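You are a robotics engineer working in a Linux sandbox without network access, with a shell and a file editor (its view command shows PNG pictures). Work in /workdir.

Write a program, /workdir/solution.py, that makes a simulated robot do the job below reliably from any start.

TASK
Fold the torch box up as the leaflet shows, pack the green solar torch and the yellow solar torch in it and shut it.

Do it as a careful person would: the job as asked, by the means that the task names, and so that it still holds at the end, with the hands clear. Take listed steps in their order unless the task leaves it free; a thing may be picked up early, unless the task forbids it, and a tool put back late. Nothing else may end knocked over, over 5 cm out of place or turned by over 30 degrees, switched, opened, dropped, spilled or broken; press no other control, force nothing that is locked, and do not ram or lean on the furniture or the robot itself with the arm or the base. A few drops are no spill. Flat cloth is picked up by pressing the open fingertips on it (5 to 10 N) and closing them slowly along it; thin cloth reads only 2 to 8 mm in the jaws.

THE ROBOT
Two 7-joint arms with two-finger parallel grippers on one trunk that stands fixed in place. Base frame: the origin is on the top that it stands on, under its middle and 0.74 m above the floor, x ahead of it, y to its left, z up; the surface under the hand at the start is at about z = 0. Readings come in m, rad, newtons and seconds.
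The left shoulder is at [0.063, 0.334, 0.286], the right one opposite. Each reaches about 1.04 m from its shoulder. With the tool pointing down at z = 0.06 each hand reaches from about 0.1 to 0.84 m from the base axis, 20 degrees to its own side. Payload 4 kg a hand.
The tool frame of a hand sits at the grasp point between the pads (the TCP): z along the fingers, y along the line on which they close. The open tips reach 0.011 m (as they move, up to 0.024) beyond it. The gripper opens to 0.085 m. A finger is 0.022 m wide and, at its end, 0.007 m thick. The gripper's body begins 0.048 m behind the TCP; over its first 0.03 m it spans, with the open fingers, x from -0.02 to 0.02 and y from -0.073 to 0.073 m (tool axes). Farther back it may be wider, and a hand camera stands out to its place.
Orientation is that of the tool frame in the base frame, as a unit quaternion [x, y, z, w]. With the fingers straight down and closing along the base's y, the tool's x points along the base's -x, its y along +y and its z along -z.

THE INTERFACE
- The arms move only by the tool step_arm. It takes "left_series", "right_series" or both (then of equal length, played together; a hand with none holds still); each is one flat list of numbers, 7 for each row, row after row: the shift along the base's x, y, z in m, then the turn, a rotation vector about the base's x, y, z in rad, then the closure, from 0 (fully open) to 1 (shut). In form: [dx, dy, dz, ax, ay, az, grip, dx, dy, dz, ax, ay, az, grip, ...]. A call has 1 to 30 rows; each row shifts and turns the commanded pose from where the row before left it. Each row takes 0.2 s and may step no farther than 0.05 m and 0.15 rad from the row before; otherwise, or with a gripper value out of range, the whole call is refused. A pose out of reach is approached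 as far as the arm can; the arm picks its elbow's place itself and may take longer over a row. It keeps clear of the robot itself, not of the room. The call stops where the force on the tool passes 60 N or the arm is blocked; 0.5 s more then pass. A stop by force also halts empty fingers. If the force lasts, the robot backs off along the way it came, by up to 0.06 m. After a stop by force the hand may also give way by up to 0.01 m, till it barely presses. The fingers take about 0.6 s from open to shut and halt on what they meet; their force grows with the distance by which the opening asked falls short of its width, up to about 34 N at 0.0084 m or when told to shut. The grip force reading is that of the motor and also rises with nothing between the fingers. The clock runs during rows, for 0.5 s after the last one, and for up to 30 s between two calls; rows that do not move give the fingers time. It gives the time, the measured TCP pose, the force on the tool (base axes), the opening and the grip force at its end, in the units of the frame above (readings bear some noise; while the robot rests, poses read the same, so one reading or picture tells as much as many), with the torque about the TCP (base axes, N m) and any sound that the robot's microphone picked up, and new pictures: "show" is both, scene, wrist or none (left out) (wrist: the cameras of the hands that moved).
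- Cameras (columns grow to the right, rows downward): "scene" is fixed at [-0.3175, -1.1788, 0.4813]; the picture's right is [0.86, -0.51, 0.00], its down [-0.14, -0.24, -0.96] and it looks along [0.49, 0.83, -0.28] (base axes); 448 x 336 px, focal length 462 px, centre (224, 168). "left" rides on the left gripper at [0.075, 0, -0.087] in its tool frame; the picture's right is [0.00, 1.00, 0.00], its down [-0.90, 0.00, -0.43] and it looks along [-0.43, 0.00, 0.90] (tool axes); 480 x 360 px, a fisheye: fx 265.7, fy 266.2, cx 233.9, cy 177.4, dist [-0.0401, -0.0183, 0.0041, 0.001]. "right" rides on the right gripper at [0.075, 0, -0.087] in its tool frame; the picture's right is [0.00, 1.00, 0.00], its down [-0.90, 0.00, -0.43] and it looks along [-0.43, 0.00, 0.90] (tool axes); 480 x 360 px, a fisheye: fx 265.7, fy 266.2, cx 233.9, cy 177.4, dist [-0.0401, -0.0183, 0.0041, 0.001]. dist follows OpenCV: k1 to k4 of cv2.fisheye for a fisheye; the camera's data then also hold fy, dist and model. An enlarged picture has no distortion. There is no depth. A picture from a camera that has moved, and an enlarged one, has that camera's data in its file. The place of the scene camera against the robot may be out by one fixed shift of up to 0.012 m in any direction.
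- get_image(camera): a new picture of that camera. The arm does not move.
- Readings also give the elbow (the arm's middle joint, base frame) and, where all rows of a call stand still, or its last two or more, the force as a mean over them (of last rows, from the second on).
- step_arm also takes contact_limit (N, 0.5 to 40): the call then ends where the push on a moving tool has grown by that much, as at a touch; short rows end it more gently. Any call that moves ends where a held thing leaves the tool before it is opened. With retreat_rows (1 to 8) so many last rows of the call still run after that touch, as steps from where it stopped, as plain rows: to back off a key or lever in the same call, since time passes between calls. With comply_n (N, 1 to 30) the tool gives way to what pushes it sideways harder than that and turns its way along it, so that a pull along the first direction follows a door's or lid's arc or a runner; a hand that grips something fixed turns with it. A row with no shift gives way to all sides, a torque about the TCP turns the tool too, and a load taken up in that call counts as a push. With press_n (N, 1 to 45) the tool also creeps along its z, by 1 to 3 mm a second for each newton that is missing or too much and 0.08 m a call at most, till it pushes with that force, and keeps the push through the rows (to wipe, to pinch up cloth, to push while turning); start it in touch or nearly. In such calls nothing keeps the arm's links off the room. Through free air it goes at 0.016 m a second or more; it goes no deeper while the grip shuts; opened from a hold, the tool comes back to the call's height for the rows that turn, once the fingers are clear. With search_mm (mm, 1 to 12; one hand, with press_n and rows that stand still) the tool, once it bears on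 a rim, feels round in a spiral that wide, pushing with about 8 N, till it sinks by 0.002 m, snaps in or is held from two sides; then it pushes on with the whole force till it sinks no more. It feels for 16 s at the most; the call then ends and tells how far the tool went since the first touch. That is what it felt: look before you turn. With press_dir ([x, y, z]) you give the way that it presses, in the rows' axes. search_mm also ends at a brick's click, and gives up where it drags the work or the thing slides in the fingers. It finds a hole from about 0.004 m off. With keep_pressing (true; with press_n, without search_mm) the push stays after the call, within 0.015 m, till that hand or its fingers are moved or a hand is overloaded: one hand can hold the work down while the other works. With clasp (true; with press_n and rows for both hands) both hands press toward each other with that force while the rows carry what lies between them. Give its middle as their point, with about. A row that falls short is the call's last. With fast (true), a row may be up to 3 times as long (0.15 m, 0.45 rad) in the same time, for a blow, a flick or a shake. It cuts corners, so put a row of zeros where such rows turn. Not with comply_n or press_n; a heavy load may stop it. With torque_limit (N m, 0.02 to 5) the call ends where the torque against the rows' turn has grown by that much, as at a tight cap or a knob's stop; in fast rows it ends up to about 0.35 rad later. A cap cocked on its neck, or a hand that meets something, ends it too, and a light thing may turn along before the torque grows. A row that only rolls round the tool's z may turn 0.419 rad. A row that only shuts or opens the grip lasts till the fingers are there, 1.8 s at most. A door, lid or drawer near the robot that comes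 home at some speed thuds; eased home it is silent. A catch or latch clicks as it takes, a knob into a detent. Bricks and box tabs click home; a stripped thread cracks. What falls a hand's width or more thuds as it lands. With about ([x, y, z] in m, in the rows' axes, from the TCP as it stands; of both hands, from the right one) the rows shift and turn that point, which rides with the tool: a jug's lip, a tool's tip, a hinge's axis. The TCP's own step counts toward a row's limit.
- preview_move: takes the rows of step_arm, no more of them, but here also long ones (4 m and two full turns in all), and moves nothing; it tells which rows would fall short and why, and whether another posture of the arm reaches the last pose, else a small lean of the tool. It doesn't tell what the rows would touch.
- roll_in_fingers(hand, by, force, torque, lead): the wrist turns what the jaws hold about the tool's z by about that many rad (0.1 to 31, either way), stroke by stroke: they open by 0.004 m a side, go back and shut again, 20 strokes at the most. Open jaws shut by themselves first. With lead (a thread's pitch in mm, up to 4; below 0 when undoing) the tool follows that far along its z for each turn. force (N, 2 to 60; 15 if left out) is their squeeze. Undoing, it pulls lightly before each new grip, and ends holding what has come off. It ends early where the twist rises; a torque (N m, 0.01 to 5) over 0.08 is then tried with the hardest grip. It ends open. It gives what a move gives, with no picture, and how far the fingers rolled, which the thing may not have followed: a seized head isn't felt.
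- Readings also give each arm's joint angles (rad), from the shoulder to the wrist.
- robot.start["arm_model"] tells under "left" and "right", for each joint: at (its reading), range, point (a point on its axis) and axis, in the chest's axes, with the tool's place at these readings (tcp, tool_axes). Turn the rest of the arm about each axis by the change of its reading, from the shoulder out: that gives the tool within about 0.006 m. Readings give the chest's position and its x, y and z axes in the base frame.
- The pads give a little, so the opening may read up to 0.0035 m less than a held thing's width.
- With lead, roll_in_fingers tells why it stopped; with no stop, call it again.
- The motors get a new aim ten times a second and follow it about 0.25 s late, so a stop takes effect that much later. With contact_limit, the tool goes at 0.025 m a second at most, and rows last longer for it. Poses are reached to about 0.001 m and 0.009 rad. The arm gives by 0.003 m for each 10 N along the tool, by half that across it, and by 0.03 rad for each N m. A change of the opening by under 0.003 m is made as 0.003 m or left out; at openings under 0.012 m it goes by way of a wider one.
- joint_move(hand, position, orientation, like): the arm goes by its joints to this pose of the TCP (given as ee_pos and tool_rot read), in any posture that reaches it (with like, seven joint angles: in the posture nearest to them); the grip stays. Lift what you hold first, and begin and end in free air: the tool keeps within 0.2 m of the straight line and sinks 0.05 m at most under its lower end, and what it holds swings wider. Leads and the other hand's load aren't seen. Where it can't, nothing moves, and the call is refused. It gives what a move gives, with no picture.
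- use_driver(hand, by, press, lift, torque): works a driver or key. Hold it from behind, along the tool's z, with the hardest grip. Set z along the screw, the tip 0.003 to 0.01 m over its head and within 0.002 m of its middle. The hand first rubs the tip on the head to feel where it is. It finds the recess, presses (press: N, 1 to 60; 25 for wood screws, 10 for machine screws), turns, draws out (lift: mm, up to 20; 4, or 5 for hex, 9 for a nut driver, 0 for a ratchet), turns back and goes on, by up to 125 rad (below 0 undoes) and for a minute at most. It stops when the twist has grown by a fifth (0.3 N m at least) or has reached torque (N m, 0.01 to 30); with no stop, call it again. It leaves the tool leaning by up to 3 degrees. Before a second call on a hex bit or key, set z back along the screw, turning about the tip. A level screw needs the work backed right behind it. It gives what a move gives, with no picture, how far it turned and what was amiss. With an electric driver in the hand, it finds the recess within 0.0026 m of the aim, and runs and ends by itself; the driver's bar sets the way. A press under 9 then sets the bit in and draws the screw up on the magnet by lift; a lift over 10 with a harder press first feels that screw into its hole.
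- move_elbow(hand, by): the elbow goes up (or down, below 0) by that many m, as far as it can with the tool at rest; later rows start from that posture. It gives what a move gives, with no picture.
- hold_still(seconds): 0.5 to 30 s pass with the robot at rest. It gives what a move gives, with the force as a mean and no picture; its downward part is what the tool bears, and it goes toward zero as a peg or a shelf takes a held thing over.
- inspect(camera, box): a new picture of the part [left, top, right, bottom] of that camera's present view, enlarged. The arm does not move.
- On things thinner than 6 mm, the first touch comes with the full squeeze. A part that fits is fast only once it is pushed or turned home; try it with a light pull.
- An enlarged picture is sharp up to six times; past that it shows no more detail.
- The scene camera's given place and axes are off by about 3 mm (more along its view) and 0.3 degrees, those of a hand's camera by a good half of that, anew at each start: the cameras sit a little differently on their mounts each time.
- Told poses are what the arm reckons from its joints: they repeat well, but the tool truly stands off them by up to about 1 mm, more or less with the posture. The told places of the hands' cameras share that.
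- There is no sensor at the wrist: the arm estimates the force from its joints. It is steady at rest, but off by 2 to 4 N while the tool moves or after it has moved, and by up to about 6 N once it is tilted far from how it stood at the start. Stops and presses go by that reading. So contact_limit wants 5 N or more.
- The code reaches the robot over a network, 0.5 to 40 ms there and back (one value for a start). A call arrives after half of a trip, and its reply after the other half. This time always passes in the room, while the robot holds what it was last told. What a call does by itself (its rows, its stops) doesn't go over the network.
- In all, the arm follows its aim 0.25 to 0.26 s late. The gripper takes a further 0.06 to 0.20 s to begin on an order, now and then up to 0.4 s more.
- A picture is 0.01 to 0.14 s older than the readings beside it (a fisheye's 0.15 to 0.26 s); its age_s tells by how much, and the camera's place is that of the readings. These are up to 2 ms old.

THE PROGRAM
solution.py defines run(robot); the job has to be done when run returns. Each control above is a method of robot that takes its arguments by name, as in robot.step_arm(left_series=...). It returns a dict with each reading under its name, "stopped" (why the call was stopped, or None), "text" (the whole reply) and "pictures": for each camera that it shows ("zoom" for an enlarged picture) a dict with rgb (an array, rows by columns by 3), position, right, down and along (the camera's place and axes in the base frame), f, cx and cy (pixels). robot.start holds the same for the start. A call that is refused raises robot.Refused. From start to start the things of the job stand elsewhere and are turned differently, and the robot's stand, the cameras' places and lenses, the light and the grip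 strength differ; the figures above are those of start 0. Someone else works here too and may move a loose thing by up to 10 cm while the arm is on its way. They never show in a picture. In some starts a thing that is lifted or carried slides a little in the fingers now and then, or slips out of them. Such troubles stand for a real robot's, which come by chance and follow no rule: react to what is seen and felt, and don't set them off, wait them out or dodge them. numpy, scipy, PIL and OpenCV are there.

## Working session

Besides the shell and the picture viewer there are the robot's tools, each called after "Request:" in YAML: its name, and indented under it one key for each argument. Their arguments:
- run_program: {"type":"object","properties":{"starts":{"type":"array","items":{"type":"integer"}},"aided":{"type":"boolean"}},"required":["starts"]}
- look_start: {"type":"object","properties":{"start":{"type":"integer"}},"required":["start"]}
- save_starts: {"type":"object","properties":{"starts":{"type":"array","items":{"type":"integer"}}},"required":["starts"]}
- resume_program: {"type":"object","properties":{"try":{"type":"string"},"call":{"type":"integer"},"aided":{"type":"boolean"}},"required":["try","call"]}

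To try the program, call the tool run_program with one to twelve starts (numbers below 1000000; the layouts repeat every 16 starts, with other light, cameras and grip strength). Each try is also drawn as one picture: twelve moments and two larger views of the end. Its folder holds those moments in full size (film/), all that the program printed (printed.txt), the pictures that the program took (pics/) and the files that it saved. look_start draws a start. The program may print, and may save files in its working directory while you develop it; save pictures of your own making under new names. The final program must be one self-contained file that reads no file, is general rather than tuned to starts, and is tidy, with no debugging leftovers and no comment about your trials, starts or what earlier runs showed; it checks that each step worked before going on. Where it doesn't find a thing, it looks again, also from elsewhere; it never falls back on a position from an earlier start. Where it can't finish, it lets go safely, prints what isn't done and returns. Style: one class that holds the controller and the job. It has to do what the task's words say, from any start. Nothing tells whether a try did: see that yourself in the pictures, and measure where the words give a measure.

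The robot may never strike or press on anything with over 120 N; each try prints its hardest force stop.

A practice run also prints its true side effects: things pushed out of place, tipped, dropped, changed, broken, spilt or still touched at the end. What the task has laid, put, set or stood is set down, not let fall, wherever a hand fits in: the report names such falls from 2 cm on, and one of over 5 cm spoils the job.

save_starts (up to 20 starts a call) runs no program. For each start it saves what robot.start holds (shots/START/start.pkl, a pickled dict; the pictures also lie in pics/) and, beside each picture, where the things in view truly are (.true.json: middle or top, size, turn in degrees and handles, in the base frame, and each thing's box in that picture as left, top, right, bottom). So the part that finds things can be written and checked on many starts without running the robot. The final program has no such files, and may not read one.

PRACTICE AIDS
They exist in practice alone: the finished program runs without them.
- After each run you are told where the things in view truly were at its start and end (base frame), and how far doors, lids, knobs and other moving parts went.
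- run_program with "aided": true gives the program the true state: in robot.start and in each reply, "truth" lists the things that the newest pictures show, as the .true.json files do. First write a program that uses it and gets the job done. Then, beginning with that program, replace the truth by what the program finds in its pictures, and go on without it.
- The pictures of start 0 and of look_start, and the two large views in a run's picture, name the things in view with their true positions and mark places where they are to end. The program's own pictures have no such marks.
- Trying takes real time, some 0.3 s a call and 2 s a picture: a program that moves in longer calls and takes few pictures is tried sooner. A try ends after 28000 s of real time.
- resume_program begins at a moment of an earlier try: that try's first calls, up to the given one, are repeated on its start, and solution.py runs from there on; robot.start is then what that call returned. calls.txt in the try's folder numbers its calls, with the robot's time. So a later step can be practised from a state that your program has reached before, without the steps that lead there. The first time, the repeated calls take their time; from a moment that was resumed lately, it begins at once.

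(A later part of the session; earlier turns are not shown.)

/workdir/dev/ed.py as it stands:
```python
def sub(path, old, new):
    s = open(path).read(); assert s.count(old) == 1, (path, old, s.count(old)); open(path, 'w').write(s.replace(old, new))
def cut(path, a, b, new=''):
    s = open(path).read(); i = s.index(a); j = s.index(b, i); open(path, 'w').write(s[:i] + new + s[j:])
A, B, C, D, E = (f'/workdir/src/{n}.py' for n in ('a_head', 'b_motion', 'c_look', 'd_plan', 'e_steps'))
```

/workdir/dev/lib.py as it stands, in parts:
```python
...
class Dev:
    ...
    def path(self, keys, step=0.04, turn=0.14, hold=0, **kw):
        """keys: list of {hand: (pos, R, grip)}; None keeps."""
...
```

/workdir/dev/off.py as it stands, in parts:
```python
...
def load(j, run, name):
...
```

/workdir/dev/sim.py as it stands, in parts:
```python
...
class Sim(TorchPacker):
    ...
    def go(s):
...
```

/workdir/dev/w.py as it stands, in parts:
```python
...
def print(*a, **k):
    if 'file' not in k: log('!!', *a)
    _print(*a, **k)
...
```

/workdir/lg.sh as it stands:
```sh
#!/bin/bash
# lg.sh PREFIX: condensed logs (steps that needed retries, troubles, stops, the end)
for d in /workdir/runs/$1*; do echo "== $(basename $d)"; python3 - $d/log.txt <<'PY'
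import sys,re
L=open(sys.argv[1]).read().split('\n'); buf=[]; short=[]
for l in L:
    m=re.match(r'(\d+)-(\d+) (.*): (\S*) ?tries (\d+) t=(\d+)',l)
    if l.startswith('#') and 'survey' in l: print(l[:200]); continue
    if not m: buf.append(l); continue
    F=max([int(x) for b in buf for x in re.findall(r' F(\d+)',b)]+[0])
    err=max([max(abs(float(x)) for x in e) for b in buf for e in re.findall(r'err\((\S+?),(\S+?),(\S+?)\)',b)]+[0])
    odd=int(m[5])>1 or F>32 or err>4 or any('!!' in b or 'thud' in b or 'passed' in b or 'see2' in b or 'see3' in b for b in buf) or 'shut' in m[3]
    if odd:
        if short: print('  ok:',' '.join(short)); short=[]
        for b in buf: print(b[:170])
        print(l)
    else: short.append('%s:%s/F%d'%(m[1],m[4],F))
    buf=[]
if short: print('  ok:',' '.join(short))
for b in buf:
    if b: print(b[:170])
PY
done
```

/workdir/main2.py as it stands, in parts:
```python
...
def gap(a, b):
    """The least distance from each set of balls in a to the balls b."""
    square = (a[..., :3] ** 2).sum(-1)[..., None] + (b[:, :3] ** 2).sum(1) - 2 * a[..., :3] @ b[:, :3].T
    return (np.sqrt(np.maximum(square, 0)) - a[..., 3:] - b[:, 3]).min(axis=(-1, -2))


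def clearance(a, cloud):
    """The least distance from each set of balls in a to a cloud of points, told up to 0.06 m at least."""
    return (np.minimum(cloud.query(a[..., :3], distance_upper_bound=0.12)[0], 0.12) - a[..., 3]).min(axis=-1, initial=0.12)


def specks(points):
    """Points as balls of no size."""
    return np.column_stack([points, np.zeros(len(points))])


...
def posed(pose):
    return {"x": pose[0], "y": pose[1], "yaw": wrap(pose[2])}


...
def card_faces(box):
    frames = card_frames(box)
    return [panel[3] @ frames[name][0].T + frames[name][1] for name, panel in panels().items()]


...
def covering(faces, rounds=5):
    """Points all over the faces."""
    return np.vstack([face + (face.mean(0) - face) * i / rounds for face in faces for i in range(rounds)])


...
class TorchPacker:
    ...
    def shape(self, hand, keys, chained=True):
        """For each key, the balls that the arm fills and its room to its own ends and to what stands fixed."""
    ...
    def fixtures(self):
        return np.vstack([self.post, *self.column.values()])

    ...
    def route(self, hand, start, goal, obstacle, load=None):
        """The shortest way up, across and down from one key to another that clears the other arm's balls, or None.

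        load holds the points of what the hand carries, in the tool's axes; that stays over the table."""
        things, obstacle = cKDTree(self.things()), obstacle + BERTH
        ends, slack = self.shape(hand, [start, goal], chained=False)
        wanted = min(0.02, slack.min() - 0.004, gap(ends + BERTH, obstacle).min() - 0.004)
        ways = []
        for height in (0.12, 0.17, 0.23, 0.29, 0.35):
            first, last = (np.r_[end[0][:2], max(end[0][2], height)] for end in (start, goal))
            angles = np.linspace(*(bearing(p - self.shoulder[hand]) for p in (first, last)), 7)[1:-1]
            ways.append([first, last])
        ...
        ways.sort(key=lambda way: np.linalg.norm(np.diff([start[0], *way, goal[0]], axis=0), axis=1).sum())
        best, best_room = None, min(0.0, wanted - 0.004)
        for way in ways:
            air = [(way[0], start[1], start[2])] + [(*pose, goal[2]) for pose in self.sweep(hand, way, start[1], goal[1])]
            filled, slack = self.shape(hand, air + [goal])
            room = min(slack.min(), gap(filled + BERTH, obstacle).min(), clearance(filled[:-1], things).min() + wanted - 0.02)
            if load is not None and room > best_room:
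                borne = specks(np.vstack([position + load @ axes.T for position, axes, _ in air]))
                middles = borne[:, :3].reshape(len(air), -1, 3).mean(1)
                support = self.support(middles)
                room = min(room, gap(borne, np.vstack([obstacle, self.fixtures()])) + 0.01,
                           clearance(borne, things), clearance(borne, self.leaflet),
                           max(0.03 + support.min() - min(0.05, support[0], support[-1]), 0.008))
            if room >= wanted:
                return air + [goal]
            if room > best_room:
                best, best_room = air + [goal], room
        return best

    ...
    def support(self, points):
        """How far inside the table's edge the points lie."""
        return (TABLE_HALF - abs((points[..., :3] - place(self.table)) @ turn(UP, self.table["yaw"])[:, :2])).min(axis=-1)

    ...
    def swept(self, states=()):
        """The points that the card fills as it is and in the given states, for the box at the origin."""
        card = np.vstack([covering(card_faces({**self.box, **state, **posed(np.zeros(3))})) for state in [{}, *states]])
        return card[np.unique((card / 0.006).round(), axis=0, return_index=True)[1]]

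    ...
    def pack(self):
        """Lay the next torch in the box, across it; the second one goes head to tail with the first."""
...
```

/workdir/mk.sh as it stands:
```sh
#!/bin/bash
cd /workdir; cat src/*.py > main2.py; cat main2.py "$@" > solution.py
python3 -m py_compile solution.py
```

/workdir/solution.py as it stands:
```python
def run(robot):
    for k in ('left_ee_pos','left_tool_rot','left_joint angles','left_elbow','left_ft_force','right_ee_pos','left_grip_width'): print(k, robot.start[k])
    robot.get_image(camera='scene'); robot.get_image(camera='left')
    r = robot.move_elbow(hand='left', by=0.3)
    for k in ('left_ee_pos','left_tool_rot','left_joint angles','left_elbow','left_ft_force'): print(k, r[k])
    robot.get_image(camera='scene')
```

View /workdir/a.png

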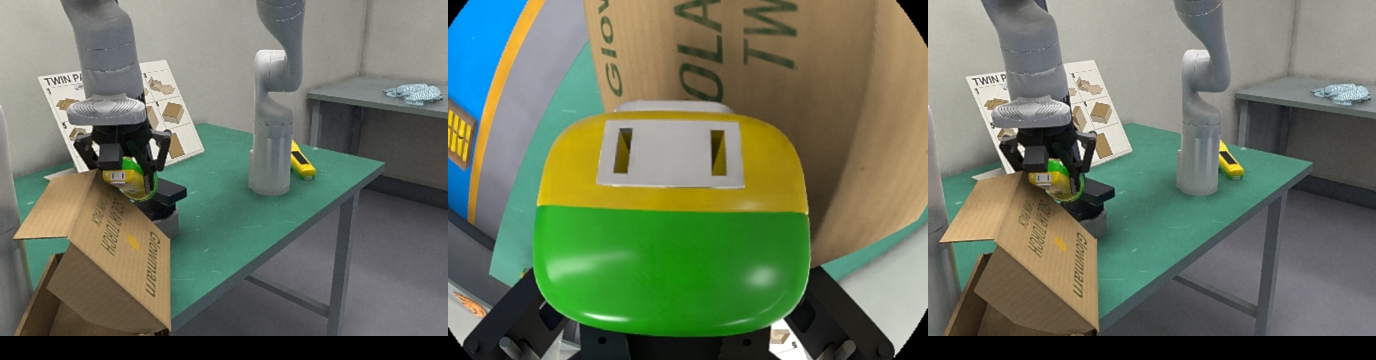

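```bash
cd /workdir; ./mk.sh; cat > /tmp/t.py <<'EOF'
import sys; sys.path.insert(0,'/workdir/dev'); sys.path.insert(0,'/workdir')
from sim import *
s=Sim(8); st=pickle.load(open('/workdir/runs/102_start216/state_802.pkl','rb'))
for k in ('box','torches','table','leaflet','footprint'): setattr(s,k,st[k])
s.box.update(x=0.124,y=-0.145,yaw=-47.7,floor=0,lid=2); s.box['back wall']=24
print(s.box, s.torches, s.table)
route=s.route
def r(hand,start,goal,obstacle,load=None):
    keys=route(hand,start,goal,obstacle,load)
    if load is not None:
        things=cKDTree(s.things())
        for p,a,g in keys:
            f,sl=s.shape(hand,[(p,a,g)]); b=specks(p+load@a.T)
            print(p, 'slack %.3f hand %.3f load %.3f fix %.3f sup %.3f'%(sl[0], clearance(f,things)[0], clearance(b,things), gap(b,s.fixtures()), s.support(p)))
        print(len(load))
    return keys
s.route=r; s.pack(); print(s.log)
EOF
python3 /tmp/t.py
```

```text
{'x': 0.124, 'y': -0.145, 'yaw': -47.7, 'floor': 0, 'left side': np.float64(89.81974321025362), 'left front ear': np.float64(89.753685465392), 'left back ear': np.float64(89.94820810979463), 'right side': np.float64(90.58319374545651), 'right front ear': np.float64(89.51092197755175), 'right back ear': np.float64(89.04333220375156), 'front wall': np.float64(89.77203738243564), 'wall top': 90.0, 'inner wall': 90.0, 'back wall': 24, 'lid': 2, 'flap': np.float64(56.535837232384125), 'left wing': np.float64(92.75115543256528), 'right wing': np.float64(93.03938971527381)} [{'x': np.float64(0.16029251182387194), 'y': np.float64(0.5709692138969448), 'yaw': np.float64(91.10000000000002)}, {'x': np.float64(0.04498356523799296), 'y': np.float64(0.48624856481674494), 'yaw': np.float64(141.0)}] {'x': np.float64(-0.13624999999999998), 'y': np.float64(0.0975), 'yaw':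 np.float64(0.0)}
[0.161 0.557 0.17 ] slack 0.068 hand 0.068 load 0.120 fix 0.126 sup 0.052
[0.177 0.522 0.17 ] slack 0.068 hand 0.068 load 0.120 fix 0.103 sup 0.036
[0.193 0.488 0.17 ] slack 0.068 hand 0.068 load 0.120 fix 0.085 sup 0.020
[0.209 0.453 0.17 ] slack 0.062 hand 0.068 load 0.120 fix 0.073 sup 0.004
[0.225 0.418 0.17 ] slack 0.050 hand 0.068 load 0.120 fix 0.068 sup -0.012
[0.241 0.383 0.17 ] slack 0.046 hand 0.068 load 0.120 fix 0.071 sup -0.028
[0.257 0.349 0.17 ] slack 0.048 hand 0.068 load 0.120 fix 0.081 sup -0.045
[0.273 0.314 0.17 ] slack 0.058 hand 0.068 load 0.120 fix 0.097 sup -0.061
[0.272 0.279 0.17 ] slack 0.060 hand 0.068 load 0.120 fix 0.101 sup -0.059
[0.257 0.243 0.17 ] slack 0.058 hand 0.068 load 0.111 fix 0.099 sup -0.045
[0.243 0.208 0.17 ] slack 0.063 hand 0.068 load 0.075 fix 0.104 sup -0.030
[0.229 0.172 0.17 ] slack 0.068 hand 0.064 load 0.031 fix 0.114 sup -0.016
[0.215 0.137 0.17 ] slack 0.068 hand 0.047 load 0.012 fix 0.131 sup -0.002
[0.2   0.101 0.17 ] slack 0.068 hand 0.030 load 0.024 fix 0.121 sup 0.012
[0.186 0.066 0.17 ] slack 0.068 hand 0.030 load 0.028 fix 0.091 sup 0.027
[0.172 0.03  0.17 ] slack 0.068 hand 0.041 load 0.040 fix 0.063 sup 0.041
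[ 0.158 -0.005  0.17 ] slack 0.068 hand 0.064 load 0.062 fix 0.041 sup 0.055
[ 0.143 -0.041  0.17 ] slack 0.068 hand 0.068 load 0.073 fix 0.023 sup 0.069
[ 0.129 -0.076  0.17 ] slack 0.068 hand 0.068 load 0.072 fix 0.022 sup 0.084
[ 0.115 -0.112  0.17 ] slack 0.068 hand 0.068 load 0.073 fix 0.044 sup 0.098
[ 0.101 -0.147  0.17 ] slack 0.052 hand 0.068 load 0.077 fix 0.069 sup 0.112
[ 0.101 -0.147  0.119] slack 0.048 hand 0.057 load 0.030 fix 0.058 sup 0.112
45
['L27', 'PACKl(0.11,-0.16)15/0:30']
```

```bash
cd /workdir; PYTHONPATH=dev python3 - <<'EOF'
from ed import *
sub(B, '''                middles = borne[:, :3].reshape(len(air), -1, 3).mean(1)
                support = self.support(middles)
                room = min(room, gap(borne, np.vstack([obstacle, self.fixtures()])) + 0.01,
                           clearance(borne, things), clearance(borne, self.leaflet),
                           max(0.03 + support.min() - min(0.05, support[0], support[-1]), 0.008))
''', '''                support = self.support(borne[:, :3].reshape(len(air), -1, 3).mean(1))
                room = min(room, wanted, gap(borne, np.vstack([obstacle, self.fixtures()])) + 0.01,
                           min(clearance(borne, things), clearance(borne, self.leaflet)) - 0.015)
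                room *= np.interp(min(0.05, support[0], support[-1]) - support.min(), (0.01, 0.022), (1, 0.4))
''')
sub(B, "load holds the points of what the hand carries, in the tool's axes; that stays over the table.", "load holds the points of what the hand carries, in the tool's axes; that stays over the table if it can.")
EOF
./mk.sh; python3 /tmp/t.py | tail -24; cat > /tmp/t2.py <<'EOF'
import sys; sys.path.insert(0,'/workdir/dev'); sys.path.insert(0,'/workdir')
from sim import *
s=Sim(11); s.verbose=1
park=s.park
def p(t,*a,**k):
    print('park',t,s.box,s.torches,s.table); return park(t,*a,**k)
s.park=p; s.go()
EOF
python3 /tmp/t2.py | cut -c1-900
```

```text
[0.161 0.557 0.23 ] slack 0.068 hand 0.068 load 0.120 fix 0.127 sup 0.052
[0.177 0.522 0.23 ] slack 0.068 hand 0.068 load 0.120 fix 0.104 sup 0.036
[0.193 0.488 0.23 ] slack 0.068 hand 0.068 load 0.120 fix 0.086 sup 0.020
[0.209 0.453 0.23 ] slack 0.068 hand 0.068 load 0.120 fix 0.074 sup 0.004
[0.225 0.418 0.23 ] slack 0.068 hand 0.068 load 0.120 fix 0.069 sup -0.012
[0.241 0.383 0.23 ] slack 0.068 hand 0.068 load 0.120 fix 0.072 sup -0.028
[0.257 0.349 0.23 ] slack 0.068 hand 0.068 load 0.120 fix 0.081 sup -0.045
[0.273 0.314 0.23 ] slack 0.068 hand 0.068 load 0.120 fix 0.097 sup -0.061
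[0.272 0.279 0.23 ] slack 0.068 hand 0.068 load 0.120 fix 0.101 sup -0.059
[0.257 0.243 0.23 ] slack 0.068 hand 0.068 load 0.120 fix 0.099 sup -0.045
[0.243 0.208 0.23 ] slack 0.068 hand 0.068 load 0.103 fix 0.104 sup -0.030
[0.229 0.172 0.23 ] slack 0.068 hand 0.068 load 0.075 fix 0.115 sup -0.016
[0.215 0.137 0.23 ] slack 0.068 hand 0.068 load 0.063 fix 0.131 sup -0.002
[0.2   0.101 0.23 ] slack 0.068 hand 0.068 load 0.068 fix 0.145 sup 0.012
[0.186 0.066 0.23 ] slack 0.068 hand 0.068 load 0.080 fix 0.120 sup 0.027
[0.172 0.03  0.23 ] slack 0.068 hand 0.068 load 0.094 fix 0.100 sup 0.041
[ 0.158 -0.005  0.23 ] slack 0.068 hand 0.068 load 0.111 fix 0.081 sup 0.055
[ 0.143 -0.041  0.23 ] slack 0.068 hand 0.068 load 0.120 fix 0.070 sup 0.069
[ 0.129 -0.076  0.23 ] slack 0.068 hand 0.068 load 0.120 fix 0.071 sup 0.084
[ 0.115 -0.112  0.23 ] slack 0.061 hand 0.068 load 0.120 fix 0.080 sup 0.098
[ 0.101 -0.147  0.23 ] slack 0.052 hand 0.068 load 0.120 fix 0.075 sup 0.112
[ 0.101 -0.147  0.119] slack 0.048 hand 0.057 load 0.030 fix 0.058 sup 0.112
45
['L27', 'PACKl(0.11,-0.16)15/0:30']
raise the left side ['R30'] 1s
raise the right side ['L21'] 1s
fold the left back ear in ['DRAGl(0.270,-0.060,-180)', 'R30'] 3s
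fold the right back ear in ['L13'] 1s
fold the left front ear in ['L30'] 0s
fold the right front ear in ['R24'] 1s
roll the front wall into its slots ['L23'] 1s
raise the back wall ['R30'] 1s
crease the flap ['R30'] 1s
crease the left wing ['R30'] 1s
crease the right wing ['DRAGr(0.245,0.145,-180)', 'L28'] 4s
park {'x': 0.178, 'y': 0.194, 'yaw': 202.0} {'x': np.float64(0.245), 'y': np.float64(0.145), 'yaw': np.float64(-180.0), 'left side': 92, 'left front ear': np.float64(90.0), 'left back ear': np.float64(90.0), 'floor': 30, 'right side': 92, 'right front ear': np.float64(90.0), 'right back ear': np.float64(90.0), 'front wall': 90, 'wall top': 90.0, 'inner wall': 90.0, 'back wall': 0, 'flap': 57, 'left wing': 92, 'right wing': 92} [{'x': 0.229, 'y': -0.552, 'yaw': 190.0}, {'x': 0.178, 'y': 0.194, 'yaw': 202.0}] {'x': 0.06, 'y': -0.2, 'yaw': 0}
11 TROUBLE pack the first torch: there is no place to lay a torch aside | sim 499 s cpu 25 s
```

```bash
cd /workdir; PYTHONPATH=dev python3 - <<'EOF'
from ed import *
sub(D, '''        """The points that the card fills as it is and in the given states, for the box at the origin."""
        card = np.vstack([covering(card_faces({**self.box, **state, **posed(np.zeros(3))})) for state in [{}, *states]])''',
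'''        """The points that the card fills as it is, resting on its floor and in the given states, for the box at the origin."""
        card = np.vstack([covering(card_faces({**self.box, **state, **posed(np.zeros(3))})) for state in [{}, {"floor": 0}, *states]])''')
EOF
./mk.sh dev/w.py; export OMP_NUM_THREADS=1 OPENBLAS_NUM_THREADS=1; (python3 dev/sim.py 0 1 2 3 4 5 6 7 14 > /tmp/s1.txt 2>&1 & python3 dev/sim.py 8 9 10 11 12 13 15 > /tmp/s2.txt 2>&1; wait); cat /tmp/s1.txt /tmp/s2.txt | sed -E 's/PARK[lr]\([^)]*\)[-0-9\/:]*/P/g; s/DRAG[lr]\([^)]*\)/D/g' | cut -c1-320
```

```text
0 R29 P D R22 L30 D R30 R19 L30 D R20 L22 L30 L30 D R25 L30 R22 PACKl(0.24,-0.16)0/0:30 PACKr(0.24,-0.10)15/0:18 R22 | sim 726 s cpu 34 s
1 P R30 D L27 R30 L13 L30 R24 L23 R30 R30 R30 D L28 L30 L22 PACKr(0.24,0.16)0/0:30 PACKr(0.24,0.10)0/0:30 L22 | sim 710 s cpu 28 s
2 P R30 P D L27 R30 L13 L30 R24 L23 R30 R30 R30 D L28 L30 L22 PACKr(0.24,0.16)0/0:30 PACKr(0.24,0.10)0/0:30 L22 | sim 739 s cpu 42 s
3 P R30 [16s] P D R24 L30 D R30 R29 L30 D R23 L30 L30 L30 D R28 L30 R22 PACKl(0.24,-0.16)0/0:30 PACKr(0.24,-0.10)0/0:30 R22 | sim 755 s cpu 48 s
4 L14 P D L27 R30 L13 L30 R24 L23 R30 R30 R30 D L28 L30 L22 PACKl(0.24,0.16)15/0:30 PACKl(0.24,0.10)-15/0:30 L22 | sim 677 s cpu 28 s
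5 P R30 L19 D R30 L13 L30 R24 P L23 R30 R30 R30 D L28 L30 L22 PACKr(0.24,0.16)0/0:30 PACKr(0.24,0.10)0/0:30 L22 | sim 715 s cpu 40 s
6 P R30 D L27 R30 L13 L30 R24 L23 R30 R30 R30 D L28 L30 L22 PACKr(0.24,0.16)0/0:30 PACKr(0.24,0.10)0/0:30 L22 | sim 707 s cpu 35 s
7 L26 D L21 R30 D L30 L30 R30 L19 R29 R30 R30 D L28 L30 L22 PACKr(0.24,0.16)0/0:30 PACKr(0.24,0.10)0/0:30 L22 | sim 756 s cpu 28 s
14 P L28 P D R23 L30 D R21 R30 D L23 D R22 L25 L30 L30 D R27 L25 R25 PACKl(0.23,-0.16)0/0:30 PACKr(0.23,-0.10)0/0:30 R25 | sim 746 s cpu 64 s
8 P PUSHr(0.026,0.215,-179) PUSHl(0.074,0.232,179) R10 P D D L30 [22s] D D L25 [16s] D D R25 [18s] D R22 R22 LOW2 L19 D R30 D L30 D R20 L28 L30 D L27 PACKl(0.11,-0.16)0/0:30 [17s] PACKl(0.16,-0.12)0/0:30 L27 | sim 1192 s cpu 140 s
9 P R30 L26 R30 D L21 L30 R30 L23 R30 R30 R30 D L28 L30 L22 PACKr(0.24,0.16)0/0:30 PACKr(0.24,0.10)0/0:30 L22 | sim 688 s cpu 29 s
10 P R30 L19 P D R30 L13 L30 R24 L23 R30 R30 R30 D L28 L30 L22 PACKr(0.24,0.16)0/0:30 PACKr(0.24,0.10)0/0:30 L22 | sim 737 s cpu 38 s
11 R30 L21 D R30 L13 L30 R24 L23 R30 R30 R30 P D L28 [16s] L30 L22 PACKr(0.24,0.16)0/0:30 PACKr(0.24,0.10)0/0:30 L22 | sim 706 s cpu 40 s
12 L30 L20 R29 D L21 L30 R30 P L23 R30 R30 R30 D L28 L30 L22 PACKr(0.24,0.16)0/0:30 PACKr(0.24,0.10)0/0:30 L22 | sim 689 s cpu 32 s
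13 P R30 L29 P D R30 L13 L30 R24 L23 R30 R30 R30 D L28 L30 L22 PACKr(0.24,0.16)0/0:30 PACKr(0.24,0.10)0/0:30 L22 | sim 732 s cpu 37 s
15 R30 P D L27 R30 L13 L30 R24 L23 R30 R30 R30 D L28 L30 L22 PACKr(0.24,0.16)15/0:12 PACKr(0.24,0.10)0/0:30 L22 | sim 698 s cpu 31 s
```

Request:
run_program:
  starts: [225,227,232,235]

```text
start 225: the program ran to its end; ended at 1331 s after 616 calls; force stops 0; side effects: none; picture: runs/106_start225/film.png
truly, at the start (base frame, m): torch box middle [0.193, -0.121, 0.001], turned -166.0 degrees; green solar torch middle [0.118, -0.633, 0.024], turned 122.0 degrees; torch box inside top [0.194, -0.122, 0.002], turned -166.0 degrees; yellow solar torch middle [0.211, 0.136, 0.024], turned 68.0 degrees; torch box left side middle [0.326, -0.087, 0.001], turned to 0.0 degrees (shut 90.0, open 0.0); torch box left back ear middle [0.352, -0.193, 0.001], turned to 0.0 degrees (shut 90.0, open 0.0); solar lid middle [0.117, -0.95, 0.005], turned 90.0 degrees; mirror cone middle [-0.013, -0.95, 0.009], turned 90.0 degrees; torch box left front ear middle [0.298, 0.019, 0.001], turned to -0.0 degrees (shut 90.0, open 0.0); torch box left lid wing middle [0.373, -0.313, 0.001], turned to 0.0 degrees (shut 90.0, open 0.0); lantern globe middle [-0.013, -1.07, 0.03], turned 90.0 degrees; torch box back wall middle [0.222, -0.233, 0.001], turned to -0.0 degrees (shut 90.0, open 0.0); torch box front wall middle [0.164, -0.009, 0.001], turned to -0.0 degrees (shut 90.0, open 0.0); torch box wall top middle [0.156, 0.025, 0.001], turned to -0.0 degrees (shut 90.0, open 0.0); torch box lid middle [0.25, -0.341, 0.001], turned to -0.0 degrees (shut 90.0, open 0.0); torch box inner wall middle [0.147, 0.059, 0.001],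 turned to -0.0 degrees (shut 90.0, open 0.0)
truly, at the end (base frame, m): torch box wall top middle [0.245, 0.225, 0.067], turned to 86.9 degrees (shut 90.0, open 0.0); solar lid middle [0.117, -0.95, 0.005], turned 90.0 degrees; torch box inner wall middle [0.245, 0.223, 0.035], turned to 92.4 degrees (shut 90.0, open 0.0)
truly, parts that move: torch box left side turns from 90 (shut) to 0 (open) degrees: 0 at the start, 0 to 158.2 on the way, 90.1 at the end; torch box left back ear turns from 90 (shut) to 0 (open) degrees: 0 at the start, -59.8 to 149 on the way, 89.5 at the end; torch box left front ear turns from 90 (shut) to 0 (open) degrees: -0 at the start, -59.8 to 150.2 on the way, 89.6 at the end; torch box left lid wing turns from 90 (shut) to 0 (open) degrees: 0 at the start, 0 to 157.5 on the way, 92.9 at the end; torch box back wall turns from 90 (shut) to 0 (open) degrees: -0 at the start, -0.5 to 90.4 on the way, 88.2 at the end; torch box front wall turns from 90 (shut) to 0 (open) degrees: -0 at the start, -0 to 90.4 on the way, 89.6 at the end; torch box wall top turns from 90 (shut) to 0 (open) degrees: -0 at the start, -0.5 to 100.6 on the way, 86.9 at the end; torch box lid turns from 90 (shut) to 0 (open) degrees: -0 at the start, -1.5 to 92.6 on the way, 92.6 at the end
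The box is folded, packed and shut.

start 227: the program ran to its end; ended at 1389 s after 625 calls; force stops 0; side effects: none; picture: runs/106_start227/film.png
truly, at the start (base frame, m): torch box middle [0.167, -0.128, 0.001], turned 5.0 degrees; green solar torch middle [0.233, 0.312, 0.024], turned -80.0 degrees; torch box inside top [0.167, -0.127, 0.002], turned 5.0 degrees; yellow solar torch middle [0.245, -0.356, 0.024], turned -75.0 degrees; box leaflet middle [0.494, -0.157, 0.133], turned -97.0 degrees; torch box right back ear middle [0.295, -0.008, 0.001], turned to 0.0 degrees (shut 90.0, open 0.0); torch box right side middle [0.304, -0.117, 0.001], turned to -0.0 degrees (shut 90.0, open 0.0); torch box right lid wing middle [0.275, 0.112, 0.001], turned to 0.0 degrees (shut 90.0, open 0.0); torch box back wall middle [0.158, -0.013, 0.001], turned to -0.0 degrees (shut 90.0, open 0.0); torch box right front ear middle [0.312, -0.226, 0.001], turned to -0.0 degrees (shut 90.0, open 0.0); torch box lid middle [0.15, 0.098, 0.001], turned to 0.0 degrees (shut 90.0, open 0.0); torch box front wall middle [0.176, -0.243, 0.001], turned to -0.0 degrees (shut 90.0, open 0.0); torch box inner wall middle [0.182, -0.313, 0.001], turned to -0.0 degrees (shut 90.0, open 0.0); torch box lid flap middle [0.141, 0.205, 0.001], turned to -0.0 degrees (shut 90.0, open 0.0); torch box wall top middle [0.179, -0.278, 0.001], turned to -0.0 degrees (shut 90.0, open 0.0); torch box left back ear middle [0.023, -0.03, 0.001], turned to 0.0 degrees (shut 90.0, open 0.0)
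truly, at the end (base frame, m): lantern globe middle [0.313, 0.82, 0.03], turned -90.0 degrees; lantern foot middle [0.263, 0.96, 0.02], turned -90.0 degrees; torch box wall top middle [0.242, -0.224, 0.067], turned to 86.5 degrees (shut 90.0, open 0.0); torch box front wall middle [0.242, -0.226, 0.034], turned to 89.6 degrees (shut 90.0, open 0.0); torch box inner wall middle [0.242, -0.221, 0.035], turned to 92.8 degrees (shut 90.0, open 0.0); torch box lid flap middle [0.242, -0.217, 0.037], turned to 87.7 degrees (shut 90.0, open 0.0)
truly, parts that move: torch box right back ear turns from 90 (shut) to 0 (open) degrees: 0 at the start, -56.2 to 148.4 on the way, 89.5 at the end; torch box right side turns from 90 (shut) to 0 (open) degrees: -0 at the start, -0 to 157.2 on the way, 90.2 at the end; torch box right lid wing turns from 90 (shut) to 0 (open) degrees: 0 at the start, 0 to 158.6 on the way, 92.4 at the end; torch box back wall turns from 90 (shut) to 0 (open) degrees: -0 at the start, -0.7 to 90.4 on the way, 88.2 at the end; torch box right front ear turns from 90 (shut) to 0 (open) degrees: -0 at the start, -56.2 to 149.8 on the way, 89.6 at the end; torch box lid turns from 90 (shut) to 0 (open) degrees: 0 at the start, -1.5 to 92.3 on the way, 92.3 at the end; torch box front wall turns from 90 (shut) to 0 (open) degrees: -0 at the start, -0 to 90.4 on the way, 89.6 at the end; torch box inner wall turns from 90 (shut) to 0 (open) degrees: -0 at the start, -0.2 to 106.9 on the way, 92.8 at the end
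The box is folded, packed and shut.

start 232: the program ran to its end; ended at 2105 s after 974 calls; force stops 0; side effects: none; picture: runs/106_start232/film.png
truly, at the start (base frame, m): torch box middle [0.0, 0.175, 0.001], turned 172.0 degrees; green solar torch middle [0.046, -0.219, 0.024], turned 100.0 degrees; torch box inside top [0.0, 0.174, 0.002], turned 172.0 degrees; yellow solar torch middle [0.043, 0.488, 0.024], turned 50.0 degrees; torch box left back ear middle [0.12, 0.048, 0.001], turned to 0.0 degrees (shut 90.0, open 0.0); torch box left side middle [0.135, 0.156, 0.001], turned to 0.0 degrees (shut 90.0, open 0.0); torch box left front ear middle [0.15, 0.264, 0.001], turned to -0.0 degrees (shut 90.0, open 0.0); torch box left lid wing middle [0.092, -0.071, 0.001], turned to 0.0 degrees (shut 90.0, open 0.0)
truly, at the end (base frame, m): torch box middle [0.116, -0.152, 0.001], turned -48.0 degrees; green solar torch middle [0.101, -0.165, 0.026], turned -137.0 degrees; torch box inside top [0.117, -0.151, 0.002], turned -48.0 degrees; yellow solar torch middle [0.149, -0.12, 0.026], turned 42.0 degrees; solar lid middle [-0.033, -0.65, 0.005], turned 90.0 degrees
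truly, parts that move: torch box left back ear turns from 90 (shut) to 0 (open) degrees: 0 at the start, -59.1 to 153.1 on the way, 89.5 at the end; torch box left side turns from 90 (shut) to 0 (open) degrees: 0 at the start, 0 to 158 on the way, 90.1 at the end; torch box left front ear turns from 90 (shut) to 0 (open) degrees: -0 at the start, -59.2 to 153.3 on the way, 89.6 at the end; torch box left lid wing turns from 90 (shut) to 0 (open) degrees: 0 at the start, 0 to 157.1 on the way, 92.5 at the end; torch box inner wall turns from 90 (shut) to 0 (open) degrees: -0 at the start, -0 to 106.1 on the way, 91.6 at the end; torch box wall top turns from 90 (shut) to 0 (open) degrees: -0 at the start, -0.3 to 102.2 on the way, 87.7 at the end; torch box front wall turns from 90 (shut) to 0 (open) degrees: -0 at the start, -0.5 to 90.4 on the way, 89.6 at the end; torch box back wall turns from 90 (shut) to 0 (open) degrees: -0 at the start, -1.5 to 90.4 on the way, 88.2 at the end
While trying to fold the right front ear in: the right hand was short of its aim.
The box is folded, packed and shut.

start 235: the program ran to its end; ended at 1486 s after 687 calls; force stops 0; side effects: none; picture: runs/106_start235/film.png
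truly, at the start (base frame, m): torch box middle [0.215, -0.152, 0.001], turned 159.0 degrees; green solar torch middle [0.229, -0.552, 0.024], turned 100.0 degrees; torch box inside top [0.215, -0.153, 0.002], turned 159.0 degrees; yellow solar torch middle [0.178, 0.194, 0.024], turned 112.0 degrees; torch box left front ear middle [0.382, -0.1, 0.001], turned to -0.0 degrees (shut 90.0, open 0.0); torch box left lid wing middle [0.248, -0.413, 0.001], turned to 0.0 degrees (shut 90.0, open 0.0); torch box left side middle [0.343, -0.202, 0.001], turned to 0.0 degrees (shut 90.0, open 0.0); torch box inner wall middle [0.283, 0.021, 0.001], turned to -0.0 degrees (shut 90.0, open 0.0); torch box wall top middle [0.27, -0.012, 0.001], turned to -0.0 degrees (shut 90.0, open 0.0); torch box front wall middle [0.257, -0.044, 0.001], turned to -0.0 degrees (shut 90.0, open 0.0); torch box left back ear middle [0.303, -0.303, 0.001], turned to 0.0 degrees (shut 90.0, open 0.0); torch box lid flap middle [0.094, -0.463, 0.001], turned to -0.0 degrees (shut 90.0, open 0.0)
truly, at the end (base frame, m): solar lid middle [0.167, -0.95, 0.005], turned 90.0 degrees; torch box wall top middle [0.247, 0.227, 0.067], turned to 86.8 degrees (shut 90.0, open 0.0); torch box inner wall middle [0.247, 0.224, 0.035], turned to 92.6 degrees (shut 90.0, open 0.0)
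truly, parts that move: torch box left front ear turns from 90 (shut) to 0 (open) degrees: -0 at the start, -63 to 150 on the way, 89.6 at the end; torch box left lid wing turns from 90 (shut) to 0 (open) degrees: 0 at the start, 0 to 156.7 on the way, 92.5 at the end; torch box left side turns from 90 (shut) to 0 (open) degrees: 0 at the start, 0 to 159 on the way, 90.1 at the end; torch box inner wall turns from 90 (shut) to 0 (open) degrees: -0 at the start, -0.9 to 106.9 on the way, 92.6 at the end; torch box wall top turns from 90 (shut) to 0 (open) degrees: -0 at the start, -0.8 to 100.5 on the way, 86.8 at the end; torch box front wall turns from 90 (shut) to 0 (open) degrees: -0 at the start, -0 to 90.4 on the way, 89.6 at the end; torch box left back ear turns from 90 (shut) to 0 (open) degrees: 0 at the start, -63 to 148.6 on the way, 89.6 at the end; torch box lid flap turns from 90 (shut) to 0 (open) degrees: -0 at the start, -0 to 98.5 on the way, 89.1 at the end
The box is folded, packed and shut.
```

```bash
cd /workdir; mkdir -p dev/src_v8; cp src/*.py dev/src_v8/; ./lg.sh 106 | grep -v -e survey -e twisted
```

```text
== 106_start225
  ok: 6:/F0 45:r30/F18 115:l27/F29 176:r30/F2 200:l28/F3 228:l30/F2 243:r25/F2 268:l25/F22 309:r30/F10
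   [361] pry 1.3/-1.9 2.5 3.8 -0.5
  #370 see1 (0.269,-0.047,-177.6)  ag 0.988 st 0.000 F12
   [385] pry 2.7/-1.8 3.8 3.8
  #394 see1 (0.267,-0.047,-177.0) flap=54/None ag 0.988 st 0.000 F14
337-394 crease the flap: r30 tries 2 t=837
  ok: 394:r30/F17 424:l29/F23 487:l19/F3 541:/F3
  #610 see1 (0.246,0.147,-179.4) bw=88/None lid=92/None flap=88/None ag 0.983 st 0.000 F4
573-610 shut the lid: l19 tries 1 t=1318
!! The box is folded, packed and shut.
== 106_start227
  ok: 6:/F0 45:r30/F16 117:r23/F21 200:l30/F3 225:r30/F4 268:r30/F4 284:l16/F4 311:r24/F19 374:l29/F6 393:l30/F15 429:l30/F15 464:r29/F22 524:r19/F5 564:/F3
  #619 see1 (0.242,-0.143,-0.9) bw=89/None lid=92/None flap=88/None ag 0.983 st 0.000 F4
589-619 shut the lid: r20 tries 1 t=1377
!! The box is folded, packed and shut.
== 106_start232
  ok: 6:/F0
  #60 grasp left w=44.8 [ 0.061 -0.219  0.033] None
  #88 see1 (0.001,0.174,171.9)  ag 0.986 st 0.000 F4
  #88 push left [  0.      0.175 171.814] -> [  0.068   0.136 173.179]
  #102 see1 (0.069,0.148,169.4)  ag 0.991 st 0.000 F11
  !! pushed [  0.069   0.148 169.383]
   [126] pry 1.2/0.7 1.3 2.4 3.8 4.0
  #151 see1 (0.069,0.148,169.3) ls=93/None lfe=-30/None lbe=-31/None ag 0.968 st 0.000 F23
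45-151 raise the left side: r27 tries 1 t=321
  ok: 151:l29/F23 217:l25/F9 304:r25/F9 372:r20/F12
   [429] right hand out of reach, approached as far as the arm can: row 3 (row 3: joint 1 at its end (1 is at the shoulder); short by 0.019 m and 0.035 rad) [('left', arr
!! While trying to fold the right front ear in: the right hand was short of its aim.
   [430] right hand out of reach, approached as far as the arm can: row 2 (row 2: joint 1 at its end (1 is at the shoulder); short by 0.019 m and 0.035 rad) [('left', arr
   [433] untwist right [-3.009, -0.562, -1.426] -> [-0.796, 0.176, 0.103] [ 0.304 -0.621  0.32 ]
  #441 see1 (0.163,-0.005,70.8) lfe=89/None ag 0.965 st 0.000 F4
  #468 torches [array([  0.16 ,   0.579, -91.1  ]), array([  0.044,   0.487, 139.5  ])] []
  #511 see1 (0.163,-0.005,70.9) rs=90/None rfe=87/None ag 0.969 st 0.000 F12
422-511 fold the right front ear in: r30 tries 2 t=1085
  ok: 511:r14/F20 570:r30/F8 687:l30/F20 746:r19/F19 783:l28/F18 819:l28/F4
  #894 grasp left w=42.2 [0.055 0.481 0.029] None
  #909 see1 (0.123,-0.146,-48.7) lw=91/None ag 0.967 st 0.047 F4
  #920 grasp left w=42.6 [0.067 0.622 0.029] None
  #939 see1 (0.124,-0.146,-48.4)  ag 0.955 st 0.000 F4
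878-939 pack the second torch:  tries 2 t=2005
  #971 see1 (0.116,-0.151,-47.7) bw=90/None lid=88/None flap=88/None ag 0.978 st 0.000 F4
939-971 shut the lid: l28 tries 1 t=2096
!! The box is folded, packed and shut.
== 106_start235
  ok: 6:/F0 45:r30/F18 88:l17/F25 121:r30/F3 159:l28/F3 186:l30/F2 201:r27/F4
   [247] pry 3.8/-1.9 2.7 3.6 0.5
  #274 see1 (0.278,-0.053,-179.1)  ag 0.979 st 0.000 F17
   [304] pry 0.4/-1.8 1.9 3.4 -1.0
  #329 see1 (0.278,-0.053,-179.1) fw=2/None ag 0.980 st 0.000 F21
   [358] pry 2.5/-1.6 2.6 3.3 4.8 0.3
   [371] heard: click, click
  #381 see1 (0.278,-0.052,-178.8) fw=90/None wt=90/None iw=90/None ag 0.979 st 0.000 F19
227-381 roll the front wall into its slots: l25 tries 3 t=806
  ok: 381:r30/F4 410:r30/F14 442:r30/F16 471:l29/F16 565:l24/F4 618:/F3
  #683 see1 (0.249,0.149,-179.1) bw=89/None lid=88/None flap=88/None ag 0.979 st 0.000 F4
647-683 shut the lid: l23 tries 1 t=1475
!! The box is folded, packed and shut.
```

View /workdir/runs/106_start227/film.png

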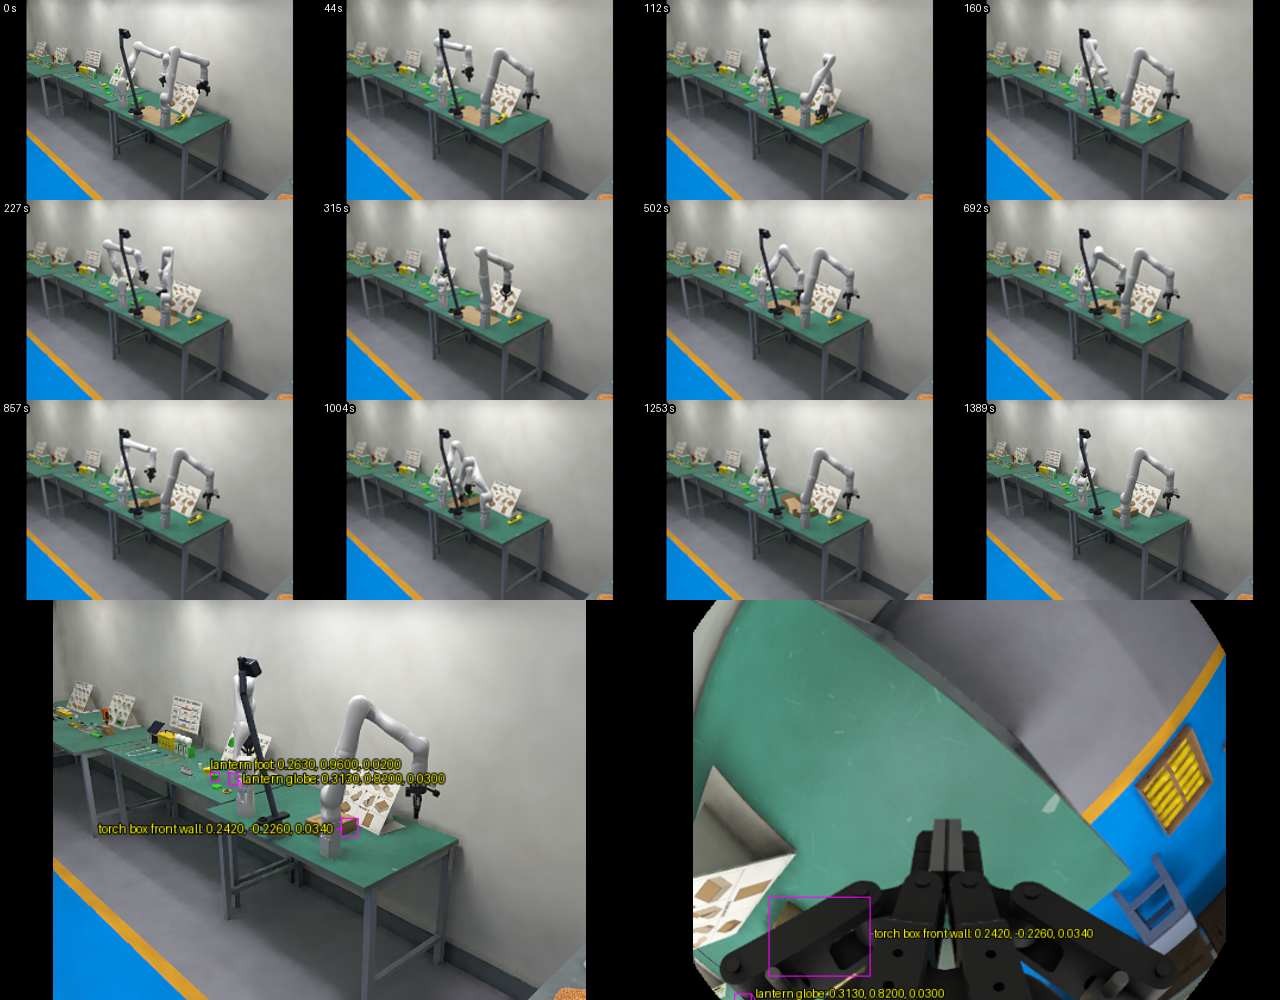

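```bash
cd /workdir; grep -H -e "not where it was" -e slipped -e "not between" -e thud runs/*/log.txt runs/*/printed.txt 2>/dev/null | cut -c1-150 | sort -u | head -30; python3 - <<'EOF'
import glob,re
rows=[]
for f in sorted(glob.glob('/workdir/runs/*/log.txt')):
    n=int(f.split('/')[3][:3])
    if n<72: continue
    buf=[]
    for l in open(f):
        m=re.match(r'(\d+)-(\d+) (.*): (\S*) ?tries (\d+)',l)
        p=re.search(r'\] pry (.*)',l)
        if p: buf.append(p[1])
        if m:
            if buf and 'back wall' not in m[3]: rows.append((f.split('/')[3],m[3],int(m[5]),buf))
            buf=[]
import collections
c=collections.Counter((r[1].split()[-1],r[2]) for r in rows); print(sorted(c.items()))
for r in rows:
    if 'front wall' in r[1] or len(r[3])>1: print(r[0],r[1].split()[-1],r[2],' | '.join(r[3]))
EOF
```

```text
runs/049_start16/log.txt:!! While trying to pack the second torch: the torch is not where it was.
runs/049_start16/printed.txt:While trying to pack the second torch: the torch is not where it was.
runs/059_start25/printed.txt:the box is not where it was
runs/086_start168/log.txt:   [440] heard: thud, thud
runs/088_start175/log.txt:!! While trying to fold the left front ear in: the box is not where it was.
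runs/088_start175/log.txt:!! While trying to pack the first torch: the torch is not where it was.
runs/088_start175/log.txt:!! While trying to shut the lid: the box is not where it was.
runs/088_start175/printed.txt:While trying to fold the left front ear in: the box is not where it was.
runs/088_start175/printed.txt:While trying to pack the first torch: the torch is not where it was.
runs/088_start175/printed.txt:While trying to shut the lid: the box is not where it was.
runs/088_start176/log.txt:!! While trying to crease the left wing: the box is not where it was.
runs/088_start176/log.txt:!! While trying to fold the right back ear in: the box is not where it was.
runs/088_start176/log.txt:!! While trying to pack the second torch: the box is not where it was.
runs/088_start176/log.txt:!! While trying to pack the second torch: the torch is not where it was.
runs/088_start176/log.txt:!! While trying to raise the back wall: the box is not where it was.
runs/088_start176/printed.txt:While trying to crease the left wing: the box is not where it was.
runs/088_start176/printed.txt:While trying to fold the right back ear in: the box is not where it was.
runs/088_start176/printed.txt:While trying to pack the second torch: the box is not where it was.
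runs/088_start176/printed.txt:While trying to pack the second torch: the torch is not where it was.
runs/088_start176/printed.txt:While trying to raise the back wall: the box is not where it was.
runs/088_start177/log.txt:     slipped at [0.273 0.103 0.049]
runs/088_start177/log.txt:!! While trying to crease the flap: the box is not where it was.
runs/088_start177/log.txt:!! While trying to crease the right wing: the box is not where it was.
runs/088_start177/log.txt:!! While trying to fold the left front ear in: the box is not where it was.
runs/088_start177/log.txt:!! While trying to roll the front wall into its slots: the box is not where it was.
runs/088_start177/printed.txt:While trying to crease the flap: the box is not where it was.
runs/088_start177/printed.txt:While trying to crease the right wing: the box is not where it was.
runs/088_start177/printed.txt:While trying to fold the left front ear in: the box is not where it was.
runs/088_start177/printed.txt:While trying to roll the front wall into its slots: the box is not where it was.
runs/089_start178/log.txt:     slipped at [ 0.001 -0.614  0.05 ]
[(('flap', 1), 28), (('flap', 2), 3), (('side', 1), 70), (('side', 2), 3), (('side', 3), 1), (('slots', 1), 27), (('slots', 2), 6), (('slots', 3), 4), (('slots', 6), 1), (('wing', 1), 68), (('wing', 2), 4)]
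072_start160 slots 2 1.8/-1.6 3.3 0.8 | 1.7/-1.4 3.2 0.2
072_start161 slots 1 1.8/-1.9 1.9 3.4 -0.4
072_start162 slots 2 2.1/-2.0 3.6 0.4 | 3.4/-1.8 2.6 4.0 -0.2
072_start163 side 2 3.3/-1.7 4.3 0.8 | 0.9/-1.8 1.2 1.8 3.3 2.8
072_start163 slots 1 3.4/-1.8 3.1 2.5 3.7 -0.1
072_start164 slots 1 0.9/-1.6 2.2 3.8 -0.7
072_start167 slots 1 2.0/-1.7 2.4 3.3 -0.1
072_start169 slots 1 1.7/-1.7 2.6 4.1 -0.7
072_start170 slots 1 3.6/-1.5 3.1 3.8 5.3 -0.1
072_start170 wing 2 3.4/-1.9 4.2 1.8 | 1.6/-2.0 3.1 3.1
084_start165 slots 1 2.0/-1.9 2.2 3.7 0.2
084_start168 slots 6 0.0/-0.3 1.4 2.9 -0.1
084_start171 slots 2 0.7/-1.8 2.2 3.7 -0.2 | 2.8/-1.6 2.6 4.1 -0.1
084_start173 slots 1 1.5/-1.6 2.2 3.7 -1.3
084_start174 slots 2 2.2/-1.5 2.4 2.7 4.2 0.8 | 2.6/-1.2 2.8 4.3 0.5
087_start168 slots 1 2.0/-1.0 3.5 -0.9
088_start175 slots 2 1.1/-1.6 2.3 3.8 -0.3 | 2.0/-1.8 2.4 3.5 -0.1
088_start176 side 2 0.2/-1.5 0.9 2.4 3.8 0.2 | 1.4/-1.7 1.1 1.7 3.0 2.3
088_start176 slots 1 2.5/-1.5 3.1 3.5 5.0 -0.6
088_start177 slots 3 1.7/-1.9 3.2 -1.1
089_start178 slots 1 1.7/-2.0 1.1 2.3 3.9 0.1
089_start178 flap 2 2.4/-1.3 3.9 -0.7 | 2.0/-1.4 3.1 2.6
089_start179 slots 2 2.4/-1.9 2.1 2.5 4.1 0.4
089_start182 slots 1 3.7/-1.7 3.9 4.0 5.4 1.2
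089_start183 slots 1 2.3/-1.8 2.6 4.1 0.8
091_start184 slots 1 2.0/-0.8 3.5 0.9
091_start188 side 2 1.9/-1.4 2.9 0.2 | 2.3/-1.2 2.2 2.3 3.2 4.2
091_start188 slots 1 2.0/-1.5 3.5 -0.2
091_start189 slots 1 1.7/-1.7 2.3 3.8 -0.2
091_start199 slots 1 0.4/-1.7 1.9 3.4 -1.6
091_start200 slots 1 1.3/0.3 2.8 4.3 -0.3
093_start190 slots 1 0.5/-1.6 2.0 3.5 -0.7
093_start206 slots 1 1.2/-1.7 2.1 3.6 -1.4
102_start208 slots 1 2.8/-1.5 2.7 4.2 0.0
102_start209 slots 1 1.6/-1.5 2.0 3.2 -1.4
102_start211 slots 3 1.9/-1.5 3.3 -0.8 | 0.8/-1.7 2.0 3.5 0.5 | 0.2/-1.5 1.7 3.2 -0.1
102_start215 slots 3 1.6/-1.6 2.4 3.9 0.3 | 2.8/-1.6 2.9 2.8 4.0 0.3 | 1.8/-1.5 3.3 -0.1
102_start216 slots 1 -0.2/0.8 1.3 2.8 -0.7
102_start218 slots 1 0.1/-1.7 1.6 3.1 -1.3
106_start225 slots 1 2.7/-1.7 3.4 3.2 4.7 0.5
106_start225 flap 2 1.3/-1.9 2.5 3.8 -0.5 | 2.7/-1.8 3.8 3.8
106_start227 slots 1 3.0/-1.7 3.5 4.5 0.6
106_start232 slots 1 0.9/0.1 2.4 4.2 -0.1
106_start235 slots 3 3.8/-1.9 2.7 3.6 0.5 | 0.4/-1.8 1.9 3.4 -1.0 | 2.5/-1.6 2.6 3.3 4.8 0.3
```

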